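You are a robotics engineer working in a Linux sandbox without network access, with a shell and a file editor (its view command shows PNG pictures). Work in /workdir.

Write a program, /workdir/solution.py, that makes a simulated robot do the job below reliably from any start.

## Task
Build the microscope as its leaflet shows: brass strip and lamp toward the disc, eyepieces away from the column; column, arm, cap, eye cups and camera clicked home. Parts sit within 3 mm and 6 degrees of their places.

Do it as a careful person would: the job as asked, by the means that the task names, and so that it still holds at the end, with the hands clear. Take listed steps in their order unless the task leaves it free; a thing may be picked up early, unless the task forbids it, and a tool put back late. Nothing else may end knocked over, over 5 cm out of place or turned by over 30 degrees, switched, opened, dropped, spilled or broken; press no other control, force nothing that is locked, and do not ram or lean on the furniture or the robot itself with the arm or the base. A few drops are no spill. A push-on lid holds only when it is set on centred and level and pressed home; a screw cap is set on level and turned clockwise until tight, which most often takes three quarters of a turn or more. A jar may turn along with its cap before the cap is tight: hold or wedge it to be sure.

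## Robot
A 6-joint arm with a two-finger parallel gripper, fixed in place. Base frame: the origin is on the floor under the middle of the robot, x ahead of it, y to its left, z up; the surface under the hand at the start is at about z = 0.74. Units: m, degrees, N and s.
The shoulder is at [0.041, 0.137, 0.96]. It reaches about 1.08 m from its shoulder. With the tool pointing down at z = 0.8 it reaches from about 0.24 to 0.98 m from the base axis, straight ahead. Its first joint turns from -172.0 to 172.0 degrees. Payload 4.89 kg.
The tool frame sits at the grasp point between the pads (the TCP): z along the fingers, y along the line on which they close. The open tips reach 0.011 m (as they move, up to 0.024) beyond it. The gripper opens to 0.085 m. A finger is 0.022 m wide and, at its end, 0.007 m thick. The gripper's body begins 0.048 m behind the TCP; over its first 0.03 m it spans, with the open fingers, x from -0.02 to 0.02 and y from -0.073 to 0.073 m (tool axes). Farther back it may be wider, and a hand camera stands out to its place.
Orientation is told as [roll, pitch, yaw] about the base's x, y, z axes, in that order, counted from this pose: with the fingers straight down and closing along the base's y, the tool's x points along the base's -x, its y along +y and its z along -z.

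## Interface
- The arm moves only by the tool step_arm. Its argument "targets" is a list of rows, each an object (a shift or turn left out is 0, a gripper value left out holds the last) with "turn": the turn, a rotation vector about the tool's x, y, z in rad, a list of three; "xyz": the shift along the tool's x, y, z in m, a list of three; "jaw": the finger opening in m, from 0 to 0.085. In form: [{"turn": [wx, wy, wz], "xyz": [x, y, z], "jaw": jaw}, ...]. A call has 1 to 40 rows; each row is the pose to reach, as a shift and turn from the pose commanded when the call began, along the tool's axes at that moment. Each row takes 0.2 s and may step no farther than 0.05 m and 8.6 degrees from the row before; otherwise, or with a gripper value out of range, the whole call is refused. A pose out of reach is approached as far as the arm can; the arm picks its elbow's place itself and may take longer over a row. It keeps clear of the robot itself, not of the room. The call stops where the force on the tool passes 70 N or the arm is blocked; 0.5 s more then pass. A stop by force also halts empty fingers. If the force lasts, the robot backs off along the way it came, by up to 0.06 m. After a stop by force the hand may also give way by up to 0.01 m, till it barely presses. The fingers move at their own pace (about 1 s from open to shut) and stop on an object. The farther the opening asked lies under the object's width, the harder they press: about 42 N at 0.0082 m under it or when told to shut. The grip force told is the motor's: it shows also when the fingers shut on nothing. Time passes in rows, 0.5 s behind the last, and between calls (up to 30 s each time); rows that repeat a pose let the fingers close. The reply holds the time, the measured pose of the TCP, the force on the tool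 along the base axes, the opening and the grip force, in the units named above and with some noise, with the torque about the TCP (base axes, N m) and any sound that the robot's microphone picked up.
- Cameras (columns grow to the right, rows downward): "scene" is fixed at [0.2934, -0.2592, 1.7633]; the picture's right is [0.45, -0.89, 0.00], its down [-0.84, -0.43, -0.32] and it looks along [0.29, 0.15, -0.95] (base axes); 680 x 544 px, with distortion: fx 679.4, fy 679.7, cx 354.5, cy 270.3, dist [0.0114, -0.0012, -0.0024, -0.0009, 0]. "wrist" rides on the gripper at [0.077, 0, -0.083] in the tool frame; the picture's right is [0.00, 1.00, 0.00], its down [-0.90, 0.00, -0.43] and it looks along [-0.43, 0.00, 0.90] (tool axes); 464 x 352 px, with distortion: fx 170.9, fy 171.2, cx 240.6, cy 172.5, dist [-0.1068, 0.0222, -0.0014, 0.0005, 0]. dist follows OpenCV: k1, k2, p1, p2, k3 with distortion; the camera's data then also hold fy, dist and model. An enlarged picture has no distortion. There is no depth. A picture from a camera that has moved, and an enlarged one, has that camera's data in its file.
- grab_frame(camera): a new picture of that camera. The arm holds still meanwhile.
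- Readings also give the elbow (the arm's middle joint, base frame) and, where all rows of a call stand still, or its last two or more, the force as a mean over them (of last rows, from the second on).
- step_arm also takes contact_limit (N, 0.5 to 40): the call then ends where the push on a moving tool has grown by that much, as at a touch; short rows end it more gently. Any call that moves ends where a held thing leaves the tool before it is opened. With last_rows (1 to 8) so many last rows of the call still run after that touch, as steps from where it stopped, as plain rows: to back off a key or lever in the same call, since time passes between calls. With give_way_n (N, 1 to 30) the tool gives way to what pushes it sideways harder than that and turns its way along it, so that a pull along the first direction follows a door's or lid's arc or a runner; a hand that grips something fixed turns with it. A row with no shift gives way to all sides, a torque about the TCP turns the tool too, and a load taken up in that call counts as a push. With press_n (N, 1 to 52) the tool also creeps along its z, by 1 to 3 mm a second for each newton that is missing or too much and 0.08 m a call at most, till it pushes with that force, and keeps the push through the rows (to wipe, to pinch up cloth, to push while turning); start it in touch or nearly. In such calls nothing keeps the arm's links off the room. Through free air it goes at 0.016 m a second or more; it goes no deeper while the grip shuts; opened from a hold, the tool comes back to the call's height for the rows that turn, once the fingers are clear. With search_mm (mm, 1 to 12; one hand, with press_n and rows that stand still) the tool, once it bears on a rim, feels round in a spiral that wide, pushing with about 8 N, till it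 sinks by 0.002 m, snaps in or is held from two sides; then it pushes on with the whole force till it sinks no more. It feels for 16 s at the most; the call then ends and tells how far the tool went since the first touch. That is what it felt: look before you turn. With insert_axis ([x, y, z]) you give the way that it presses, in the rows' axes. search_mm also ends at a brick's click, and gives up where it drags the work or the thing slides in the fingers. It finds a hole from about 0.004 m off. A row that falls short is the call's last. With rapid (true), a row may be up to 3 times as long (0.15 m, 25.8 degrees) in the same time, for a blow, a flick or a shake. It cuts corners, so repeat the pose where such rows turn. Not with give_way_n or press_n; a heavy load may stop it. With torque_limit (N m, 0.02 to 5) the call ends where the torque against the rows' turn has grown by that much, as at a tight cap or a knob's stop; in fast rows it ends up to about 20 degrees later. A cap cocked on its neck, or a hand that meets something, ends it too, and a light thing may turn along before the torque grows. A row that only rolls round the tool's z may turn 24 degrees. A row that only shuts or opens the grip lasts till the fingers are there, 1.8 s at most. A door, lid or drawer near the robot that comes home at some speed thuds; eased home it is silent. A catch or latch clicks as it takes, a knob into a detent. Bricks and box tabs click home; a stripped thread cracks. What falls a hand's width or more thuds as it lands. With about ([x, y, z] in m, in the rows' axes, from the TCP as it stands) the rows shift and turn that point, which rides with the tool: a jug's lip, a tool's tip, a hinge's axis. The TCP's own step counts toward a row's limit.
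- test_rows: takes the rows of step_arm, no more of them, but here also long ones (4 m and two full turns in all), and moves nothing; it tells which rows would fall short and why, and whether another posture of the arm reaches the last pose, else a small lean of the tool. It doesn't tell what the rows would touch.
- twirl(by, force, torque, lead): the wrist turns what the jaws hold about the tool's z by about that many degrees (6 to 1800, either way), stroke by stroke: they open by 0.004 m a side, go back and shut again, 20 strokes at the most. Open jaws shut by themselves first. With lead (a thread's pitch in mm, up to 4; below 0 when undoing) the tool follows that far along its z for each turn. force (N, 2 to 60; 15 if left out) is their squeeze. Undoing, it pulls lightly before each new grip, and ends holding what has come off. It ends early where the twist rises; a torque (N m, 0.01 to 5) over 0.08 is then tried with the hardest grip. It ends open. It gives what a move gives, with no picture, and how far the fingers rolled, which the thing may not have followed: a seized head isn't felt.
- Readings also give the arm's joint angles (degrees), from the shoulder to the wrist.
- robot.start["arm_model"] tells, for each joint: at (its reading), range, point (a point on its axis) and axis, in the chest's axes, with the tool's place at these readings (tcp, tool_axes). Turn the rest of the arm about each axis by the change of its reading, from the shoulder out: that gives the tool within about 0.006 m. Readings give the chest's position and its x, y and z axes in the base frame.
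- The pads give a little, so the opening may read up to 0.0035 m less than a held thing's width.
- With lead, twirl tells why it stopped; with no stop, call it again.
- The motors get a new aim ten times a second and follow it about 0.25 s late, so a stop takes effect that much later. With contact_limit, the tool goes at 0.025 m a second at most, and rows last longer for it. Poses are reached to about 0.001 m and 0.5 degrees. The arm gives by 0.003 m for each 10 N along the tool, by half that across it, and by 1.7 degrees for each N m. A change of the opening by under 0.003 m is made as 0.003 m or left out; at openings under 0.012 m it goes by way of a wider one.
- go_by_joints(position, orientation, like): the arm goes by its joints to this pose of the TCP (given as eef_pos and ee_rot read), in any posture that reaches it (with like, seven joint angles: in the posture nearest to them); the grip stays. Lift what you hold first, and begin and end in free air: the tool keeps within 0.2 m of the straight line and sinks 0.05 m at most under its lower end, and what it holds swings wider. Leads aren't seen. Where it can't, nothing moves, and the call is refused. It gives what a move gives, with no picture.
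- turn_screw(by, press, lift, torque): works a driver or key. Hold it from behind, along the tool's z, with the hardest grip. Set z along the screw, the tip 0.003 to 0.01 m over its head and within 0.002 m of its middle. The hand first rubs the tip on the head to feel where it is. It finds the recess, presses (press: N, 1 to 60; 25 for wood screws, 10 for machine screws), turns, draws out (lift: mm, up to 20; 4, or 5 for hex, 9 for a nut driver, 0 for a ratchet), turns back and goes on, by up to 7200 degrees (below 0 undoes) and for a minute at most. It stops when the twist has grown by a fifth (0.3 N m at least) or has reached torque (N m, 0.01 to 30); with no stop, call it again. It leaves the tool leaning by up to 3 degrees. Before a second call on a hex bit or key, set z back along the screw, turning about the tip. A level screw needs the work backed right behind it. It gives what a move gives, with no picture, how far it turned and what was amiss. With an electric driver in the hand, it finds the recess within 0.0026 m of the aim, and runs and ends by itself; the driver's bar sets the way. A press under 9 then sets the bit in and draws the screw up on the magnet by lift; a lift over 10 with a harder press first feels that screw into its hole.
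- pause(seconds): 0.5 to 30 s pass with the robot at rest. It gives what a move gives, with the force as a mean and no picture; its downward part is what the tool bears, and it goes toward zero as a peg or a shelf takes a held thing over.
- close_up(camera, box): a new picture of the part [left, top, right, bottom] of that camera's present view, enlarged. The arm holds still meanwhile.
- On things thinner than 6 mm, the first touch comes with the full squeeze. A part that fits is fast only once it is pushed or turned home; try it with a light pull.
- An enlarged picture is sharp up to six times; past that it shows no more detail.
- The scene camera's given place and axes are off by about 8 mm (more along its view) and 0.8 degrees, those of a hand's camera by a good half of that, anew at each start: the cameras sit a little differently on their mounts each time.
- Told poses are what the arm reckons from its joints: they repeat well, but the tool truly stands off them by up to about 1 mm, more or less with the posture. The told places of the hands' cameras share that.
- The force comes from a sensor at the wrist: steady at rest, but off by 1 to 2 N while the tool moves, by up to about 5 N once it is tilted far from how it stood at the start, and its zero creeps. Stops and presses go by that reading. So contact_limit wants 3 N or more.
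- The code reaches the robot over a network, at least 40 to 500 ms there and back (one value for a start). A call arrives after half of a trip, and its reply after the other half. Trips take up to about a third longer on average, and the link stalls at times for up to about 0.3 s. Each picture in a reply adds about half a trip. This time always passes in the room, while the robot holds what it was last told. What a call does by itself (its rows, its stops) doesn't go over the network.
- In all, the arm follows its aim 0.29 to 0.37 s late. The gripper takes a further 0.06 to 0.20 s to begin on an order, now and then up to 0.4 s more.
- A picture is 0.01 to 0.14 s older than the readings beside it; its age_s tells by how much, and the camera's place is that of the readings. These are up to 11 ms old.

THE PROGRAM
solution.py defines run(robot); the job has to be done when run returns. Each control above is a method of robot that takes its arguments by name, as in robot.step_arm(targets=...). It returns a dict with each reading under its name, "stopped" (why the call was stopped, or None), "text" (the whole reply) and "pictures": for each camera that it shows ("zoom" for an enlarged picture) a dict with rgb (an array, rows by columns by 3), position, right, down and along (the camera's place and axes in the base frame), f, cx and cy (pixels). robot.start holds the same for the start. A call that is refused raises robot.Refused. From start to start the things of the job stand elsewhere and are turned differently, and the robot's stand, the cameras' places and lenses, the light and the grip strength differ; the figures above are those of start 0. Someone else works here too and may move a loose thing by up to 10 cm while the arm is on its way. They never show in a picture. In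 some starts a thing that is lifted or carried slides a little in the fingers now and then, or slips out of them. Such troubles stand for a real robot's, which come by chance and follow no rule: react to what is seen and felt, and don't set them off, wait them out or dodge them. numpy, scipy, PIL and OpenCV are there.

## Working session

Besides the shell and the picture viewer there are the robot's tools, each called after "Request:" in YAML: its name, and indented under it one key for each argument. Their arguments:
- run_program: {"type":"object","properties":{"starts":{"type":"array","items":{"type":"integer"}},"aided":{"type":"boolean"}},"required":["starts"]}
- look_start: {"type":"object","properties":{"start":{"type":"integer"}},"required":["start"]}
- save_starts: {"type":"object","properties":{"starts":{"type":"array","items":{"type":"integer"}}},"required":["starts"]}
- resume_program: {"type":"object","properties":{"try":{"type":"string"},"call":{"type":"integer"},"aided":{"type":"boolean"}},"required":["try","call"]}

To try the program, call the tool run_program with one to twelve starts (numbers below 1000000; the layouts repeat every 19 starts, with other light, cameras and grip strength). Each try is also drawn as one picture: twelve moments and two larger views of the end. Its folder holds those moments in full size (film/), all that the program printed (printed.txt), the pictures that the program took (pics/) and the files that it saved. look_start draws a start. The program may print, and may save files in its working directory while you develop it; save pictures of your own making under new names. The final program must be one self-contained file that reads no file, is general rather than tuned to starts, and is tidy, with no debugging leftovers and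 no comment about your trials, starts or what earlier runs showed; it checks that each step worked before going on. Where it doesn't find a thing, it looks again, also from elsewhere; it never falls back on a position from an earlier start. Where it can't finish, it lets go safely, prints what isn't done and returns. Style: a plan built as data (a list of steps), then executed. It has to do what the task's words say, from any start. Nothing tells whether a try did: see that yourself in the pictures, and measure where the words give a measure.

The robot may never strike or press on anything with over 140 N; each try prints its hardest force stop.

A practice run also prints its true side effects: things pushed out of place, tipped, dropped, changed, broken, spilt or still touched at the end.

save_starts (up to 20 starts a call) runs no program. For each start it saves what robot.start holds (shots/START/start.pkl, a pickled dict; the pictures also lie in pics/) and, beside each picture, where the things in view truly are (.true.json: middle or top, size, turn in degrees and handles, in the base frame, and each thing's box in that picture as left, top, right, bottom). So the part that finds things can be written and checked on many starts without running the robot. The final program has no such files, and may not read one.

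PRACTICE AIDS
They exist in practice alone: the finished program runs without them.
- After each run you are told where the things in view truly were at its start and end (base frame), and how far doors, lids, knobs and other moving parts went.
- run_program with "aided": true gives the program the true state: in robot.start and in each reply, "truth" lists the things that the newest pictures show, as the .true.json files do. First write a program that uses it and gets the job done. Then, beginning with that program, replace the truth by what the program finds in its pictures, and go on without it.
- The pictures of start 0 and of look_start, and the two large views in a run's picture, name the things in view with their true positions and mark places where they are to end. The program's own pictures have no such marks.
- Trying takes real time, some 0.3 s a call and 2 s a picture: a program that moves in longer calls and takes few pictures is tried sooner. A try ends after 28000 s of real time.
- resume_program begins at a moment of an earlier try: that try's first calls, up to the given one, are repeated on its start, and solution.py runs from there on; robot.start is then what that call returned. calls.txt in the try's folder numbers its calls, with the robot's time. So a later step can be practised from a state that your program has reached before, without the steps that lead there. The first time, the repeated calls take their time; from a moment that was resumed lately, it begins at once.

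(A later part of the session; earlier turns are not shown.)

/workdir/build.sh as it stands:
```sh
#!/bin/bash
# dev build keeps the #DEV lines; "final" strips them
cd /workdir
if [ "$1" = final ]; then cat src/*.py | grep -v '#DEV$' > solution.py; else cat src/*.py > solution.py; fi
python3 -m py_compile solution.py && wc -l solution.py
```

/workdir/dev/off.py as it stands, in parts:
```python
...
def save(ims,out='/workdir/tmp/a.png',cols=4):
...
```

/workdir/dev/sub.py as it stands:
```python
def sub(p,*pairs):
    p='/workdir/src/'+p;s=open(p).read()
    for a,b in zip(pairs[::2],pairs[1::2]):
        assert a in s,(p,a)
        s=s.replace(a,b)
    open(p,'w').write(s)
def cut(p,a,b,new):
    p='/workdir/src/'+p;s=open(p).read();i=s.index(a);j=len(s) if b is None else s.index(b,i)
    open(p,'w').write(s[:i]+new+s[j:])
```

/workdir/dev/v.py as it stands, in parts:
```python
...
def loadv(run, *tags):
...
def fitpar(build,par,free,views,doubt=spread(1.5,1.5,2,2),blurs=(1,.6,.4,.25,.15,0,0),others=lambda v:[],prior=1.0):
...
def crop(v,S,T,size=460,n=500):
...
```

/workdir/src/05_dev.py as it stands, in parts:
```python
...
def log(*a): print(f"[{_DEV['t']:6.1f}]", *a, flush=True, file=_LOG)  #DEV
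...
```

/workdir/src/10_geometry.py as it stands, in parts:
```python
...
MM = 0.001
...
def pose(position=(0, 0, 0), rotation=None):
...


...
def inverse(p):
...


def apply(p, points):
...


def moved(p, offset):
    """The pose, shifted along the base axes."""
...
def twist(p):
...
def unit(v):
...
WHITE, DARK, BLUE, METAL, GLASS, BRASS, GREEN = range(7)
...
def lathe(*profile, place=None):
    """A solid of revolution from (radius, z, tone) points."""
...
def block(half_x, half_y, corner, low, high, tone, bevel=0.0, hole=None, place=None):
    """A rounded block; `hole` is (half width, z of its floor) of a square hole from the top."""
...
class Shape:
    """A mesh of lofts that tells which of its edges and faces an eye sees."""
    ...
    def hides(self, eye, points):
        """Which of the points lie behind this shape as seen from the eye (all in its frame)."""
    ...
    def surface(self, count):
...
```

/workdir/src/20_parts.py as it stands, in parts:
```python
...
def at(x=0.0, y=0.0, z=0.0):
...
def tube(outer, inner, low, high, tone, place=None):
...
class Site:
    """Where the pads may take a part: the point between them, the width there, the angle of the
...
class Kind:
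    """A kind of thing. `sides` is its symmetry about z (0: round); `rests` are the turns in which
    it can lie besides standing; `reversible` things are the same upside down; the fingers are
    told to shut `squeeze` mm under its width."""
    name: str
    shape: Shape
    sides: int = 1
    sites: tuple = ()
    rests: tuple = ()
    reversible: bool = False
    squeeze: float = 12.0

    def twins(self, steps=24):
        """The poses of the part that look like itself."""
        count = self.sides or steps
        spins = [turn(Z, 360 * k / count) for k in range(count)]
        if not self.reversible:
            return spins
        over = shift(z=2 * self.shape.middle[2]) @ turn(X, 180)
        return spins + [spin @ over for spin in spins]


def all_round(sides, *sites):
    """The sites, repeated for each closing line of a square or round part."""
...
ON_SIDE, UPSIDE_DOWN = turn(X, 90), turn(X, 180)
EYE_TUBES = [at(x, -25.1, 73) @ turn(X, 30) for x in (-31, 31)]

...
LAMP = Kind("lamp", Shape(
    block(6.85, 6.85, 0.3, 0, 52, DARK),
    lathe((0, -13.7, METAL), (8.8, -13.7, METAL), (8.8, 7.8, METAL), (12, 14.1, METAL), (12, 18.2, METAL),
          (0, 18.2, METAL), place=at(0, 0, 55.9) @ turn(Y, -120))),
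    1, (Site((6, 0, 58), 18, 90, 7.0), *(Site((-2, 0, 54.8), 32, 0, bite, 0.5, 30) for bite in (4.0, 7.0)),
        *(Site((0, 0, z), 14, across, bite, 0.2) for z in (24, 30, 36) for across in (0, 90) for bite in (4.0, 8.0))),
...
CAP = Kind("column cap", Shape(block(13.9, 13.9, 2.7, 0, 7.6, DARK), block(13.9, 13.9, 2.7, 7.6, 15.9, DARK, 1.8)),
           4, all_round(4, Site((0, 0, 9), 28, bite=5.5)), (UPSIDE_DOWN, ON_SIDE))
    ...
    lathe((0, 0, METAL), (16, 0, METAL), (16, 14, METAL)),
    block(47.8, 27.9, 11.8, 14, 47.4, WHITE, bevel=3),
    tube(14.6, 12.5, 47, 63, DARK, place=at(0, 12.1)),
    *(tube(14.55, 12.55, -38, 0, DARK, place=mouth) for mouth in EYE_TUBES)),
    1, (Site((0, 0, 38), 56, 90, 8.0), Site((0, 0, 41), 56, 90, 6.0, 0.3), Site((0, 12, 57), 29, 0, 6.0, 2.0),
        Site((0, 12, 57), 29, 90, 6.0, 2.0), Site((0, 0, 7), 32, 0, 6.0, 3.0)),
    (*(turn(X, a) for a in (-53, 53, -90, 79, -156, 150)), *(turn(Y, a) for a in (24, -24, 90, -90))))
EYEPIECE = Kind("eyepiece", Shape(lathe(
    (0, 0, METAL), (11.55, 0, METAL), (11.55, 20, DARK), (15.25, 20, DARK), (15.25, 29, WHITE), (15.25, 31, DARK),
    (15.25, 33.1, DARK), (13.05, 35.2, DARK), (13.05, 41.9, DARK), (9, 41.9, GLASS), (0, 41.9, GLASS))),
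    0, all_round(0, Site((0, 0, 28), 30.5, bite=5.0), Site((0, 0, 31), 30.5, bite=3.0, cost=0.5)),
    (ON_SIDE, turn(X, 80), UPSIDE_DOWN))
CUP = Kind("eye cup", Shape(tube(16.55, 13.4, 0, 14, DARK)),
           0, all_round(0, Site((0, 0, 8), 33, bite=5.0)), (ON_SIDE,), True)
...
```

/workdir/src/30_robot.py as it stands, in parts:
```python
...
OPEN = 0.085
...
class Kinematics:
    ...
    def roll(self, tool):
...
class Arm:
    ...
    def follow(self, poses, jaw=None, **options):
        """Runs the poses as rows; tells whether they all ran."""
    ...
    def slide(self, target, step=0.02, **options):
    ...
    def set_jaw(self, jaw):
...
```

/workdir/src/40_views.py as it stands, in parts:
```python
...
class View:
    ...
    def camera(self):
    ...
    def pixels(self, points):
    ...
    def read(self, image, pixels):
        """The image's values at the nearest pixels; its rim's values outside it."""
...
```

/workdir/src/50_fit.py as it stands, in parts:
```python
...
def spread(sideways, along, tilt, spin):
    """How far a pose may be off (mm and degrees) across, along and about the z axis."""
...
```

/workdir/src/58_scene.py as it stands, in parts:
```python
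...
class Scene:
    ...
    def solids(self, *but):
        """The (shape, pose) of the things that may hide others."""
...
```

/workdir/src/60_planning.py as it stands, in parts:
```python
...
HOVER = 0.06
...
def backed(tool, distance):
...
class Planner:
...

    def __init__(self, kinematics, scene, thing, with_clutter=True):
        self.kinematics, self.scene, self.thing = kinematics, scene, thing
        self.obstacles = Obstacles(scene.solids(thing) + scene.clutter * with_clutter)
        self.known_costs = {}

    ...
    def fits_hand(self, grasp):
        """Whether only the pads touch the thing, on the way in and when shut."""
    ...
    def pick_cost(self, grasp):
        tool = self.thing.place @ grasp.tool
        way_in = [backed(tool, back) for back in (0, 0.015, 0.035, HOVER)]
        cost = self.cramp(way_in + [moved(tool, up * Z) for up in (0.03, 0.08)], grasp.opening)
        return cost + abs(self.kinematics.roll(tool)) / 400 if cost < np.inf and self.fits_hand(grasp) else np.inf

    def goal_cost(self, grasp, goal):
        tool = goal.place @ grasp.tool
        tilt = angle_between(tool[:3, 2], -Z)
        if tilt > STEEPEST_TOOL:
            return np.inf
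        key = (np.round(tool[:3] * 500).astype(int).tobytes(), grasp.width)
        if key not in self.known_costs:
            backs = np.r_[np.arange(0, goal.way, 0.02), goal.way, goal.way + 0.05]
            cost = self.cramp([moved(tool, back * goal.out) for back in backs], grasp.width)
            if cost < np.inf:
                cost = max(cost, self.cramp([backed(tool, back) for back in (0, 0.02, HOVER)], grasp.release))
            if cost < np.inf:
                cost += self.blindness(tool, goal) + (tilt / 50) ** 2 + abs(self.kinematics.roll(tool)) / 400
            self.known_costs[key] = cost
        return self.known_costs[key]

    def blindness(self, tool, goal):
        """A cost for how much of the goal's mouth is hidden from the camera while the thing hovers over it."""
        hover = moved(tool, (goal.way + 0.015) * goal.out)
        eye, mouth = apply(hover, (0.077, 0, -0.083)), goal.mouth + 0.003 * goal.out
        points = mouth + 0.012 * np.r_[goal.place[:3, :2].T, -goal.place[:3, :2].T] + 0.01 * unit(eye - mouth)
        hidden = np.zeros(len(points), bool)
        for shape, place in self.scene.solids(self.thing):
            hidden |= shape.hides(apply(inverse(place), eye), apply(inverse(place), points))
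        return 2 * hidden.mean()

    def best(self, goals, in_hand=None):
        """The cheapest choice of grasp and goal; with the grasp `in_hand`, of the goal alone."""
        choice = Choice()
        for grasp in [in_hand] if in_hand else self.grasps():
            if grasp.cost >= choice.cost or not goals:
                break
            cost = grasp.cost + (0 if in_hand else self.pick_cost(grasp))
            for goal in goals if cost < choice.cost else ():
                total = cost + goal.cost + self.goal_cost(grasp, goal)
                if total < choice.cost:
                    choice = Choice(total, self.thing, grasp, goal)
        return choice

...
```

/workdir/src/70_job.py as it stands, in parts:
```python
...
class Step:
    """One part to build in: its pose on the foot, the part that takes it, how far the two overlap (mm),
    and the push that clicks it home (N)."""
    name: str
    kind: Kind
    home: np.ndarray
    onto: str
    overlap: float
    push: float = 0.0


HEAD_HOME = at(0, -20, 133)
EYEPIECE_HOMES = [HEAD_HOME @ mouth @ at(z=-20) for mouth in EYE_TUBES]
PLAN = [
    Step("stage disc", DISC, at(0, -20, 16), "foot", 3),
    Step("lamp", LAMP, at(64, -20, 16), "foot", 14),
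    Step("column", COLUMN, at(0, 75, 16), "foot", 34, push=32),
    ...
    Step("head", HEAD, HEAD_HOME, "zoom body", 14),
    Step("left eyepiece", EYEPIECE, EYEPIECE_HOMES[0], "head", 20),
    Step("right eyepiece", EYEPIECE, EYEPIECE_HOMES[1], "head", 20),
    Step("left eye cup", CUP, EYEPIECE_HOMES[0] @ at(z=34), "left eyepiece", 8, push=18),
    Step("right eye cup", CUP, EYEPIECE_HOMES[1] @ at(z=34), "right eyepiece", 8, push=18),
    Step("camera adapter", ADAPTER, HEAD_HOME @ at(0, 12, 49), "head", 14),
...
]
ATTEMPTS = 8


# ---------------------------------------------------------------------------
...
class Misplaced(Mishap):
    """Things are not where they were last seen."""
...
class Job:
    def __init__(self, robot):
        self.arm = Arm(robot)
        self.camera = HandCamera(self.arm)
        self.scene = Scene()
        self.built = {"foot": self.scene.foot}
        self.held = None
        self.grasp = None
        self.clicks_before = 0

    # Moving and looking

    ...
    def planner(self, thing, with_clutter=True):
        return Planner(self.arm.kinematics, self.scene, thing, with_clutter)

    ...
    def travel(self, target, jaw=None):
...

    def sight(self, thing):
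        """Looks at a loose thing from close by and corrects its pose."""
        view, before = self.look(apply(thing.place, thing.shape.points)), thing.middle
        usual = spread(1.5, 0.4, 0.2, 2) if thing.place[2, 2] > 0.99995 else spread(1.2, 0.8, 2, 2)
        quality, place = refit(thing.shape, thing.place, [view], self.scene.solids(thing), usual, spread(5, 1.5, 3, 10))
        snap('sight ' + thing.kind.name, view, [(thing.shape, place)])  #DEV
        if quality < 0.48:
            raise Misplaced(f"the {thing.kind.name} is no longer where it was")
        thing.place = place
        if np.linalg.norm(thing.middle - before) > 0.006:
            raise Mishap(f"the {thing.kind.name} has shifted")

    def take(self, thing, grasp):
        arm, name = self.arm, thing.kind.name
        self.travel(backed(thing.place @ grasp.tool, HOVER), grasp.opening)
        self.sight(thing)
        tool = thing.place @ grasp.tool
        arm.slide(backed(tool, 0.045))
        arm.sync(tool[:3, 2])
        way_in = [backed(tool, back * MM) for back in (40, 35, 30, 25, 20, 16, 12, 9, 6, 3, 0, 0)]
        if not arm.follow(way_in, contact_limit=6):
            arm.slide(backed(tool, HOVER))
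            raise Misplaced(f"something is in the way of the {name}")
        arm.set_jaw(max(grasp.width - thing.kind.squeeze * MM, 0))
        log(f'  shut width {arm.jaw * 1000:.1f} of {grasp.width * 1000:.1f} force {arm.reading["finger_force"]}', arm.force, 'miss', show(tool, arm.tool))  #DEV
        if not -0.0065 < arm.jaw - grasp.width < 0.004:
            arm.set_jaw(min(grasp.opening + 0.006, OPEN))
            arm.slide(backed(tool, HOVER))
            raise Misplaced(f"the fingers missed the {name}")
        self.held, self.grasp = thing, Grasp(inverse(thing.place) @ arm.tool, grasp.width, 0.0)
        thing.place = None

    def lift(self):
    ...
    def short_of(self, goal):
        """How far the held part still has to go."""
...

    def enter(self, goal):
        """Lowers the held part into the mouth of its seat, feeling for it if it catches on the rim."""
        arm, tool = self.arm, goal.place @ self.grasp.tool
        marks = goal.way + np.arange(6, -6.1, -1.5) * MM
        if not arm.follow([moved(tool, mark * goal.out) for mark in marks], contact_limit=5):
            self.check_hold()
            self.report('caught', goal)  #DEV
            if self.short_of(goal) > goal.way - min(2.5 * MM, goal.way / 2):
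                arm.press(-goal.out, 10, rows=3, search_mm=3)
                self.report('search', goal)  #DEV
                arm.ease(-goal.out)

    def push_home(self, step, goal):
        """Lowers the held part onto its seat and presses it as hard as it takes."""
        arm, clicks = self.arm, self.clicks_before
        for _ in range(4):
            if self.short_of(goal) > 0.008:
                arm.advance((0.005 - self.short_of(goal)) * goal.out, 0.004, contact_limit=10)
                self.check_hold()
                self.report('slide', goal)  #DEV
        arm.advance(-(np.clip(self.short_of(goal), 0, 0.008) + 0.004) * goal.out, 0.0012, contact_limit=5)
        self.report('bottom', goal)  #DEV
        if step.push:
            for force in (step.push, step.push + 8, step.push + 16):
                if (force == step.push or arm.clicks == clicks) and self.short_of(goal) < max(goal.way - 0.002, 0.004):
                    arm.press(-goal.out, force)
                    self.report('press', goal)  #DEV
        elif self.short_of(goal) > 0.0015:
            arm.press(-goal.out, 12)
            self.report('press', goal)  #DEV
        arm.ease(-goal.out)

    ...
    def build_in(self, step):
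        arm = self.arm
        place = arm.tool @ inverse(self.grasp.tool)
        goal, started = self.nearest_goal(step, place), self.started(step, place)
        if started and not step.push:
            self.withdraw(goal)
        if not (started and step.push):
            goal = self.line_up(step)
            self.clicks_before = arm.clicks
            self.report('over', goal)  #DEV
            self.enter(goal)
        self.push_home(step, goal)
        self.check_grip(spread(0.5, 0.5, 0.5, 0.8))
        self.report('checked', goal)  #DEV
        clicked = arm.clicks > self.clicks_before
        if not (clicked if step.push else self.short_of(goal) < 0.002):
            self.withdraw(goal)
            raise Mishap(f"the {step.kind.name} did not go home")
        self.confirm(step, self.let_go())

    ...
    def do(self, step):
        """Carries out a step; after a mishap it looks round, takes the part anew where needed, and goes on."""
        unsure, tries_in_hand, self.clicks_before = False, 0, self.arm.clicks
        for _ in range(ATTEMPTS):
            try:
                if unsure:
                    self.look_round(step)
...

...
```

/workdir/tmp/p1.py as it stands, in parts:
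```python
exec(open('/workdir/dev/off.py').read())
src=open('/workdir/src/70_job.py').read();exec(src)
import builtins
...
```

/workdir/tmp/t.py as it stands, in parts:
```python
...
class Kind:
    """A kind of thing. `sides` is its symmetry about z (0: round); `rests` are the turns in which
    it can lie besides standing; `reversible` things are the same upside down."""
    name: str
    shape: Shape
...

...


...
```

View /workdir/tmp/a.png

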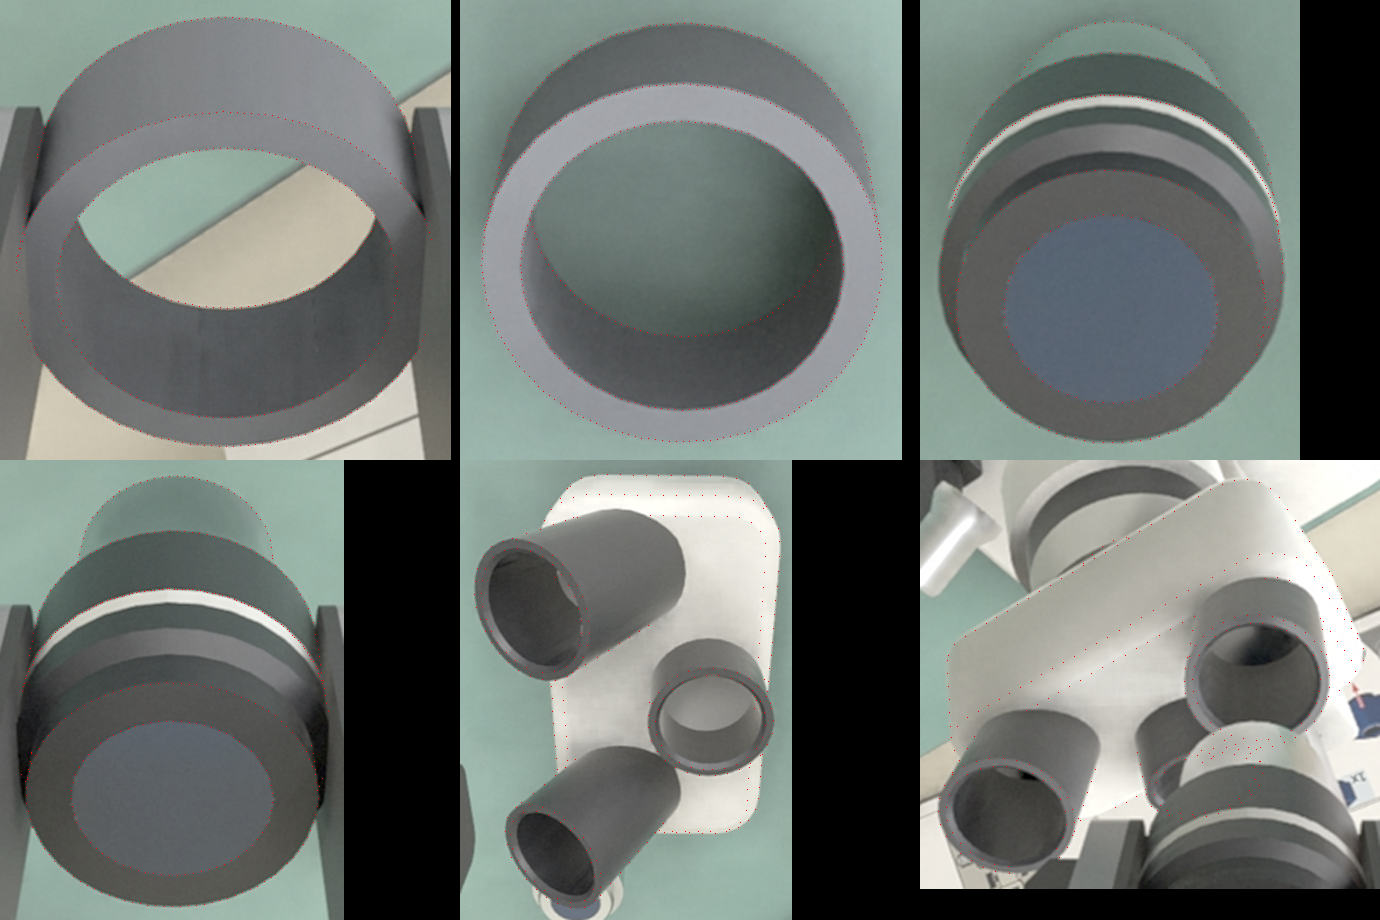

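```bash
cd /workdir && cat > tmp/f3.py <<'EOF'
exec(open('/workdir/dev/v.py').read())
R=['010_start0','011_start12','012_start0','010_start2']
ims=[]
vs=sum((loadv(r,'sight_eyepiece','grip_eyepiece')[:3] for r in R),[])
b=lambda p:Shape(lathe((0,0,METAL),(p['rb'],0,METAL),(p['rb'],p['z1'],DARK),(p['ro'],p['z1'],DARK),(p['ro'],p['z2'],WHITE),(p['ro'],p['z3'],DARK),(p['ro'],p['z4'],DARK),(p['rn'],p['z5'],DARK),(p['rn'],p['h'],DARK),(p['rg'],p['h'],GLASS),(0,p['h'],GLASS)))
p,T=fitpar(b,dict(rb=11.87,z1=19.1,ro=15.5,z2=29.9,z3=32,z4=35,rn=13.5,z5=37.7,h=41.9,rg=9.3),['rb','z1','ro','z2','z3','z4','rn','z5','rg'],vs,doubt=spread(1.5,0.5,2,2),blurs=(.4,.25,.15,0,0,0)); ims+=[crop(vs[i],b(p),T[i],600) for i in (0,1)]
vs=sum((loadv(r,'sight_lamp','grip_lamp','done_lamp') for r in ['010_start0','011_start12','012_start0','010_start2']),[])
print([v.tag for v in vs[:6]])
ims+=[crop(vs[i],LAMP.shape,vs[i].items[0][1],600) for i in (0,)]
vs=loadv('012_start0','sight_column_cap','grip_column_cap','done_lamp')
ims+=[crop(v,CAP.shape if 'cap' in v.tag else LAMP.shape,v.items[0][1],600) for v in vs[:3]]
save(ims,cols=3)
EOF
python3 tmp/f3.py
```

```text
rb=11.60 z1=19.23 ro=15.23 z2=30.04 z3=30.04 z4=34.90 rn=13.27 z5=38.28? rg=9.16
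  support [0.8  0.86 0.86 0.8  0.86 0.87 0.81 0.87 0.87 0.81 0.88 0.89]
['v021_sight_lamp', 'v022_grip_lamp', 'v023_grip_lamp', 'v025_grip_lamp', 'v027_grip_lamp', 'v028_done_lamp']
```

View /workdir/tmp/a.png

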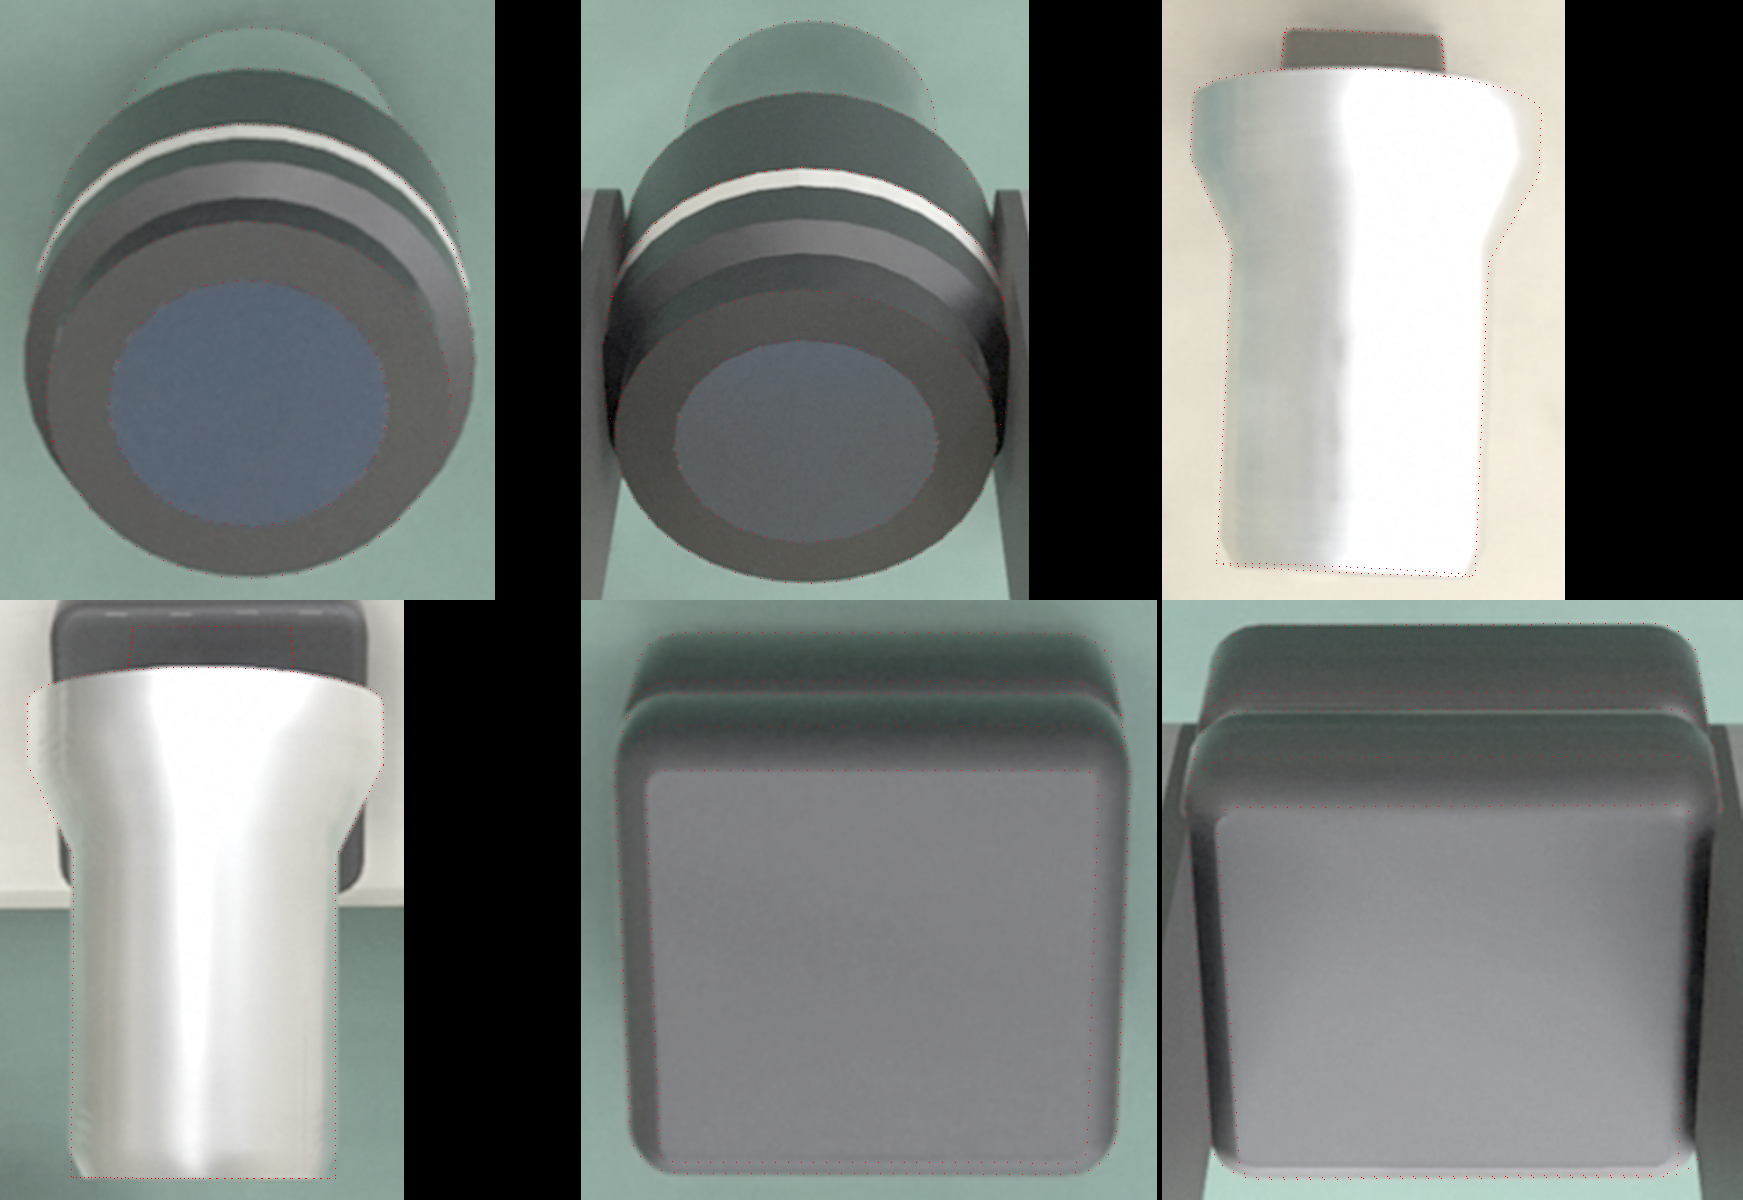

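```bash
cd /workdir && cat >> tmp/f3.py <<'EOF'
vs=sum((loadv(r,'sight_eyepiece','grip_eyepiece')[:3] for r in R),[])
for v,t in list(zip(vs,T))[:2]:
    e=apply(inverse(t),v.eye);d=unit([e[0],e[1],0]);zs=np.arange(17,46,0.5)
    P=apply(t,(d*15.25+zs[:,None]*Z)*MM);print(' '.join(f'{z:g}:{c:.0f}' for z,c in zip(zs,v.read(v.rgb,v.pixels(P)).mean(1))), e*1000)
EOF
python3 tmp/f3.py | tail -2
```

```text
17:88 17.5:87 18:85 18.5:86 19:87 19.5:73 20:48 20.5:38 21:39 21.5:40 22:39 22.5:38 23:38 23.5:38 24:39 24.5:39 25:39 25.5:39 26:38 26.5:38 27:39 27.5:38 28:40 28.5:40 29:38 29.5:32 30:64 30.5:130 31:174 31.5:176 32:180 32.5:153 33:87 33.5:38 34:40 34.5:39 35:38 35.5:37 36:38 36.5:38 37:71 37.5:79 38:79 38.5:78 39:77 39.5:80 40:80 40.5:81 41:82 41.5:81 42:82 42.5:76 43:43 43.5:24 44:26 44.5:25 45:27 45.5:29 [-48.83  59.93 188.59]
17:79 17.5:77 18:79 18.5:78 19:79 19.5:47 20:44 20.5:44 21:45 21.5:43 22:43 22.5:43 23:44 23.5:44 24:44 24.5:43 25:42 25.5:41 26:41 26.5:42 27:43 27.5:44 28:44 28.5:42 29:41 29.5:41 30:43 30.5:200 31:206 31.5:207 32:212 32.5:140 33:35 33.5:40 34:42 34.5:40 35:40 35.5:41 36:40 36.5:44 37:73 37.5:74 38:74 38.5:73 39:74 39.5:73 40:74 40.5:56 41:32 41.5:32 42:35 42.5:34 43:33 43.5:35 44:35 44.5:39 45:43 45.5:42 [-52.25  57.61 127.25]
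```

```bash
cd /workdir && sed -i "s/dict(rb=11.87,z1=19.1,ro=15.5,z2=29.9,z3=32,z4=35,rn=13.5,z5=37.7,h=41.9,rg=9.3)/dict(rb=11.6,z1=19.3,ro=15.25,z2=30.2,z3=32.7,z4=36.8,rn=13.2,z5=38,h=41.9,rg=9.1)/; s/for v in vs\[:3\]\]/for v in vs[:0]]/" tmp/f3.py && sed -i "s/^b=lambda p:Shape(lathe((0,0,METAL),(p\['rb'\]/for v,t in zip(vs,fitpar(lambda p:Shape(lathe((0,0,METAL),(11.6,0,METAL),(11.6,19.3,DARK),(15.25,19.3,DARK),(15.25,30.2,WHITE),(15.25,32.7,DARK),(15.25,36.8,DARK),(13.2,38,DARK),(13.2,41.9,DARK),(9.1,41.9,GLASS),(0,41.9,GLASS))),{},[],vs,doubt=spread(1.5,.5,2,2))[1]): v.items=[(0,t)]\n&/" tmp/f3.py && python3 tmp/f3.py | head -4
```

```text
  support [0.82 0.84 0.83 0.82 0.84 0.83 0.83 0.84 0.83 0.83 0.85 0.84]
rb=11.69 z1=19.26 ro=15.35 z2=30.07 z3=32.38 z4=36.58 rn=13.34 z5=37.77 rg=9.21
  support [0.82 0.85 0.85 0.83 0.84 0.84 0.82 0.84 0.84 0.83 0.86 0.85]
```

```bash
cd /workdir && cat > tmp/e1.py <<'EOF'
exec(open('/workdir/dev/sub.py').read())
cut('20_parts.py','EYEPIECE = Kind(','    0, all_round(0, Site((0, 0, 28), 30.5','''EYEPIECE = Kind("eyepiece", Shape(lathe(
    (0, 0, METAL), (11.65, 0, METAL), (11.65, 19.3, DARK), (15.3, 19.3, DARK), (15.3, 30.1, WHITE), (15.3, 32.4, DARK),
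    (15.3, 36.6, DARK), (13.3, 37.8, DARK), (13.3, 41.9, DARK), (9.2, 41.9, GLASS), (0, 41.9, GLASS))),
''')
sub('20_parts.py',
'Shape(tube(16.55, 13.4, 0, 14, DARK))','Shape(lathe((13.9, 0, DARK), (16.55, 0, DARK), (16.55, 14, DARK), (13.4, 14, DARK), (13.9, 0, DARK)))',
'at(x, -25.1, 73)','at(x, -24.9, 72.8)',
'block(47.8, 27.9, 11.8, 14, 47.4, WHITE, bevel=3)','block(48, 27.9, 11.5, 14, 47.1, WHITE, bevel=3.6)',
'tube(14.6, 12.5, 47, 63, DARK, place=at(0, 12.1))','tube(14.45, 12.65, 47, 62.5, DARK, place=at(0, 12.1))',
'tube(14.55, 12.55, -38','tube(14.45, 12.65, -38',
'''Site((0, 0, 7), 32, 0, 6.0, 3.0)),''','''Site((0, 0, 7), 32, 0, 6.0, 3.0),
        *(Site((x, -20, 64.3), 29, 0, bite, 2.5) for x in (-31, 31) for bite in (5.0, 9.0))),''')
sub('60_planning.py',
'''    def __init__(self, kinematics, scene, thing, with_clutter=True):
        self.kinematics, self.scene, self.thing = kinematics, scene, thing
''','''    def __init__(self, kinematics, scene, thing, with_clutter=True, failed_picks=()):
        self.kinematics, self.scene, self.thing, self.failed_picks = kinematics, scene, thing, failed_picks
''',
'''        return cost + abs(self.kinematics.roll(tool)) / 400 if cost < np.inf and self.fits_hand(grasp) else np.inf
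''','''        if cost == np.inf or not self.fits_hand(grasp):
            return np.inf
        cost += sum(np.abs(twist(inverse(tool) @ failed) / (0.02, 0.02, 0.02, 0.4, 0.4, 0.4)).max() < 1
                    for failed in self.failed_picks)
        skin = apply(self.thing.place, self.thing.shape.surface(40))
        return cost + 4 * self.blindness(backed(tool, HOVER), skin) + abs(self.kinematics.roll(tool)) / 400
''',
'''                cost += self.blindness(tool, goal) + (tilt / 50) ** 2 + abs(self.kinematics.roll(tool)) / 400
''','''                hover = moved(tool, (goal.way + 0.015) * goal.out)
                rim = goal.mouth + 0.003 * goal.out + 0.012 * np.r_[goal.place[:3, :2].T, -goal.place[:3, :2].T]
                cost += 2 * self.blindness(hover, rim) + (tilt / 50) ** 2 + abs(self.kinematics.roll(tool)) / 400
''')
cut('60_planning.py','    def blindness(','    def best(','''    def blindness(self, tool, points):
        """The share of the points that other things hide from the hand camera."""
        eye = apply(tool, (0.077, 0, -0.083))
        points, hidden = points + 0.01 * unit(eye - points), np.zeros(len(points), bool)
        for shape, place in self.scene.solids(self.thing):
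            hidden |= shape.hides(apply(inverse(place), eye), apply(inverse(place), points))
        return hidden.mean()

''')
sub('70_job.py',
'at(z=34), "left eyepiece", 8, push=18)','at(z=38.5), "left eyepiece", 3.5, push=21)',
'at(z=34), "right eyepiece", 8, push=18)','at(z=38.5), "right eyepiece", 3.5, push=21)',
'mouth @ at(z=-20)','mouth @ at(z=-19.3)',
'"head", 20)','"head", 19.3)',
'self.scene, thing, with_clutter)','self.scene, thing, with_clutter, self.failed_picks)',
'''        self.clicks_before = 0
''','''        self.clicks_before = 0
        self.failed_picks = []
''',
'''        self.travel(backed(thing.place @ grasp.tool, HOVER), grasp.opening)
''','''        self.failed_picks.append(thing.place @ grasp.tool)
        self.travel(backed(thing.place @ grasp.tool, HOVER), grasp.opening)
''',
'''        if not arm.follow(way_in, contact_limit=6):
            arm.slide(backed(tool, HOVER))
            raise Misplaced(f"something is in the way of the {name}")
        arm.set_jaw(max(grasp.width - thing.kind.squeeze * MM, 0))
''','''        try:
            if not arm.follow(way_in, contact_limit=6):
                raise Misplaced(f"something is in the way of the {name}")
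            self.sight(thing, 3 * MM)
            arm.set_jaw(max(grasp.width - SQUEEZE, 0))
''',
'''        log(f'  shut width''','''            log(f'  shut width''',
'''        if not -0.0065 < arm.jaw - grasp.width < 0.004:
            arm.set_jaw(min(grasp.opening + 0.006, OPEN))
            arm.slide(backed(tool, HOVER))
            raise Misplaced(f"the fingers missed the {name}")
''','''            if not -0.0065 < arm.jaw - grasp.width < 0.004:
                arm.set_jaw(grasp.opening)
                raise Misplaced(f"the fingers missed the {name}")
        except Mishap:
            arm.slide(backed(tool, HOVER), 0.012)
            raise
''',
'''    def sight(self, thing):
        """Looks at a loose thing from close by and corrects its pose."""''','''    def sight(self, thing, leeway):
        """Looks at a loose thing from close by and corrects its pose, which may be off by `leeway`."""''',
'''thing.middle - before) > 0.006:''','''thing.middle - before) > leeway:''',
'''        self.sight(thing)
''','''        self.sight(thing, 6 * MM)
''',
'''        unsure, tries_in_hand, self.clicks_before = False, 0, self.arm.clicks
''','''        unsure, tries_in_hand, self.clicks_before, self.failed_picks = False, 0, self.arm.clicks, []
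''',
'''            if self.short_of(goal) > goal.way - min(2.5 * MM, goal.way / 2):''','''            if self.short_of(goal) > entered:''',
'''    def enter(self, goal):''','''    def enter(self, goal, entered):''',
'''            self.enter(goal)
''','''            self.enter(goal, step.entered)
''',
'''self.short_of(goal) < max(goal.way - 0.002, 0.004):''','''self.short_of(goal) < step.entered:''',
'''    push: float = 0.0

''','''    push: float = 0.0

    @property
    def entered(self):
        """How far short of its seat the part is once it is past the rim; a catch holds it off by some mm."""
        return max(self.overlap - 2.5, self.overlap / 2, 5.0 if self.push else 0.0) * MM

''',
'ATTEMPTS = 8\n','ATTEMPTS = 8\nSQUEEZE = 0.012\n')
sub('20_parts.py','''`reversible` things are the same upside down; the fingers are
    told to shut `squeeze` mm under its width."""''','''`reversible` things are the same upside down."""''','    squeeze: float = 12.0\n','')
EOF
python3 tmp/e1.py && ./build.sh
```

```text
1931 solution.py
```

Request:
run_program:
  starts: [0,12]

```text
start 0: the program ran to its end; ended at 625 s after 392 calls; force stops 0; side effects: none; picture: runs/014_start0/film.png
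truly, at the start (base frame, m): microscope foot middle [0.556, -0.13, 0.773], turned -90.0 degrees; black stage disc middle [0.461, 0.205, 0.753], turned -90.0 degrees; spot lamp middle [0.697, 0.285, 0.775], turned -33.0 degrees; black spacer sleeve middle [0.555, 0.229, 0.77], turned 3.0 degrees; zoom body middle [0.66, -0.276, 0.783], turned -42.0 degrees; binocular head middle [0.492, -0.295, 0.788], turned -90.0 degrees; eyepiece middle [0.577, -0.348, 0.769], turned 47.0 degrees; eyepiece middle [0.631, -0.46, 0.769], turned -90.0 degrees; silver camera adapter middle [0.47, -0.374, 0.768], turned -99.0 degrees; square column middle [0.631, 0.14, 0.843], turned -90.0 degrees; focus arm middle [0.544, 0.04, 0.769], turned -90.0 degrees; column cap middle [0.475, 0.137, 0.756], turned -78.0 degrees; grey eye cup middle [0.659, -0.363, 0.755], turned 109.0 degrees; grey eye cup middle [0.562, -0.437, 0.755], turned 63.0 degrees; blue camera middle [0.456, -0.465, 0.768], turned -90.0 degrees; folded orange t-shirt middle [0.56, 0.486, 0.769], turned -89.0 degrees
truly, at the end (base frame, m): microscope foot middle [0.557, -0.13, 0.773], turned -90.0 degrees; black stage disc middle [0.537, -0.131, 0.769], turned -105.0 degrees; black spacer sleeve middle [0.631, -0.13, 0.82], turned -90.0 degrees; binocular head middle [0.532, -0.13, 0.921], turned -89.0 degrees; eyepiece middle [0.51, -0.1, 0.955], turned 65.0 degrees; eyepiece middle [0.512, -0.162, 0.955], turned -79.0 degrees; silver camera adapter middle [0.548, -0.129, 0.951], turned -40.0 degrees; square column middle [0.632, -0.13, 0.859], turned -91.0 degrees; focus arm middle [0.579, -0.13, 0.864], turned -90.0 degrees; column cap middle [0.632, -0.13, 0.954], turned -91.0 degrees; grey eye cup middle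 [0.498, -0.1, 0.976], turned 121.0 degrees; grey eye cup middle [0.499, -0.162, 0.976], turned 69.0 degrees; blue camera middle [0.548, -0.129, 0.986], turned 3.0 degrees; green work board middle [0.536, -0.13, 0.757], turned -90.0 degrees; microscope leaflet middle [0.844, -0.218, 0.873], turned -99.0 degrees
zoom body: the zoom body is no longer where it was
The microscope is built.

start 12: the program ran to its end; ended at 449 s after 291 calls; force stops 0; side effects: none; picture: runs/014_start12/film.png
truly, at the start (base frame, m): microscope foot middle [0.656, 0.02, 0.773], turned -90.0 degrees; black stage disc middle [0.561, 0.355, 0.753], turned -90.0 degrees; spot lamp middle [0.808, 0.261, 0.775], turned 164.0 degrees; black spacer sleeve middle [0.51, 0.222, 0.77], turned 89.0 degrees; zoom body middle [0.758, -0.127, 0.783], turned 177.0 degrees; binocular head middle [0.54, -0.15, 0.788], turned 58.0 degrees; eyepiece middle [0.733, -0.197, 0.769], turned -34.0 degrees; eyepiece middle [0.707, -0.341, 0.769], turned 5.0 degrees; silver camera adapter middle [0.678, -0.201, 0.768], turned 117.0 degrees; square column middle [0.731, 0.29, 0.843], turned -90.0 degrees; focus arm middle [0.644, 0.19, 0.769], turned -90.0 degrees; column cap middle [0.556, 0.28, 0.756], turned -90.0 degrees; grey eye cup middle [0.651, -0.25, 0.755], turned 90.0 degrees; grey eye cup middle [0.761, -0.328, 0.755], turned -10.0 degrees; blue camera middle [0.644, -0.336, 0.768], turned -122.0 degrees; green work board middle [0.636, 0.02, 0.757], turned -90.0 degrees
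truly, at the end (base frame, m): microscope foot middle [0.656, 0.02, 0.773], turned -90.0 degrees; black stage disc middle [0.636, 0.02, 0.769], turned -136.0 degrees; spot lamp middle [0.636, -0.041, 0.799], turned -91.0 degrees; black spacer sleeve middle [0.51, 0.222, 0.77], turned 89.0 degrees; zoom body middle [0.758, -0.127, 0.783], turned 177.0 degrees; binocular head middle [0.54, -0.15, 0.788], turned 58.0 degrees; eyepiece middle [0.733, -0.197, 0.769], turned -34.0 degrees; eyepiece middle [0.707, -0.341, 0.769], turned 5.0 degrees; silver camera adapter middle [0.678, -0.201, 0.768], turned 117.0 degrees; square column middle [0.731, 0.29, 0.843], turned -90.0 degrees; focus arm middle [0.644, 0.19, 0.769], turned -90.0 degrees; column cap middle [0.556, 0.28, 0.756], turned -90.0 degrees; grey eye cup middle [0.651, -0.25, 0.755], turned 90.0 degrees; grey eye cup middle [0.761, -0.328, 0.755], turned -10.0 degrees; blue camera middle [0.644, -0.336, 0.768], turned -122.0 degrees; address label middle [0.599, -0.45, 0.815], turned -90.0 degrees
stage disc: the grasp on the stage disc does not suit its seat
lamp: the lamp is no longer where it was
column: the column cannot be reached
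column: the column cannot be reached
column: the column cannot be reached
column: the column cannot be reached
column: the column cannot be reached
column: the column cannot be reached
column: the column cannot be reached
column: the column cannot be reached
Stopped: the column could not be built in
Not done: column, sleeve, focus arm, column cap, zoom body, head, left eyepiece, right eyepiece, left eye cup, right eye cup, camera adapter, camera
```

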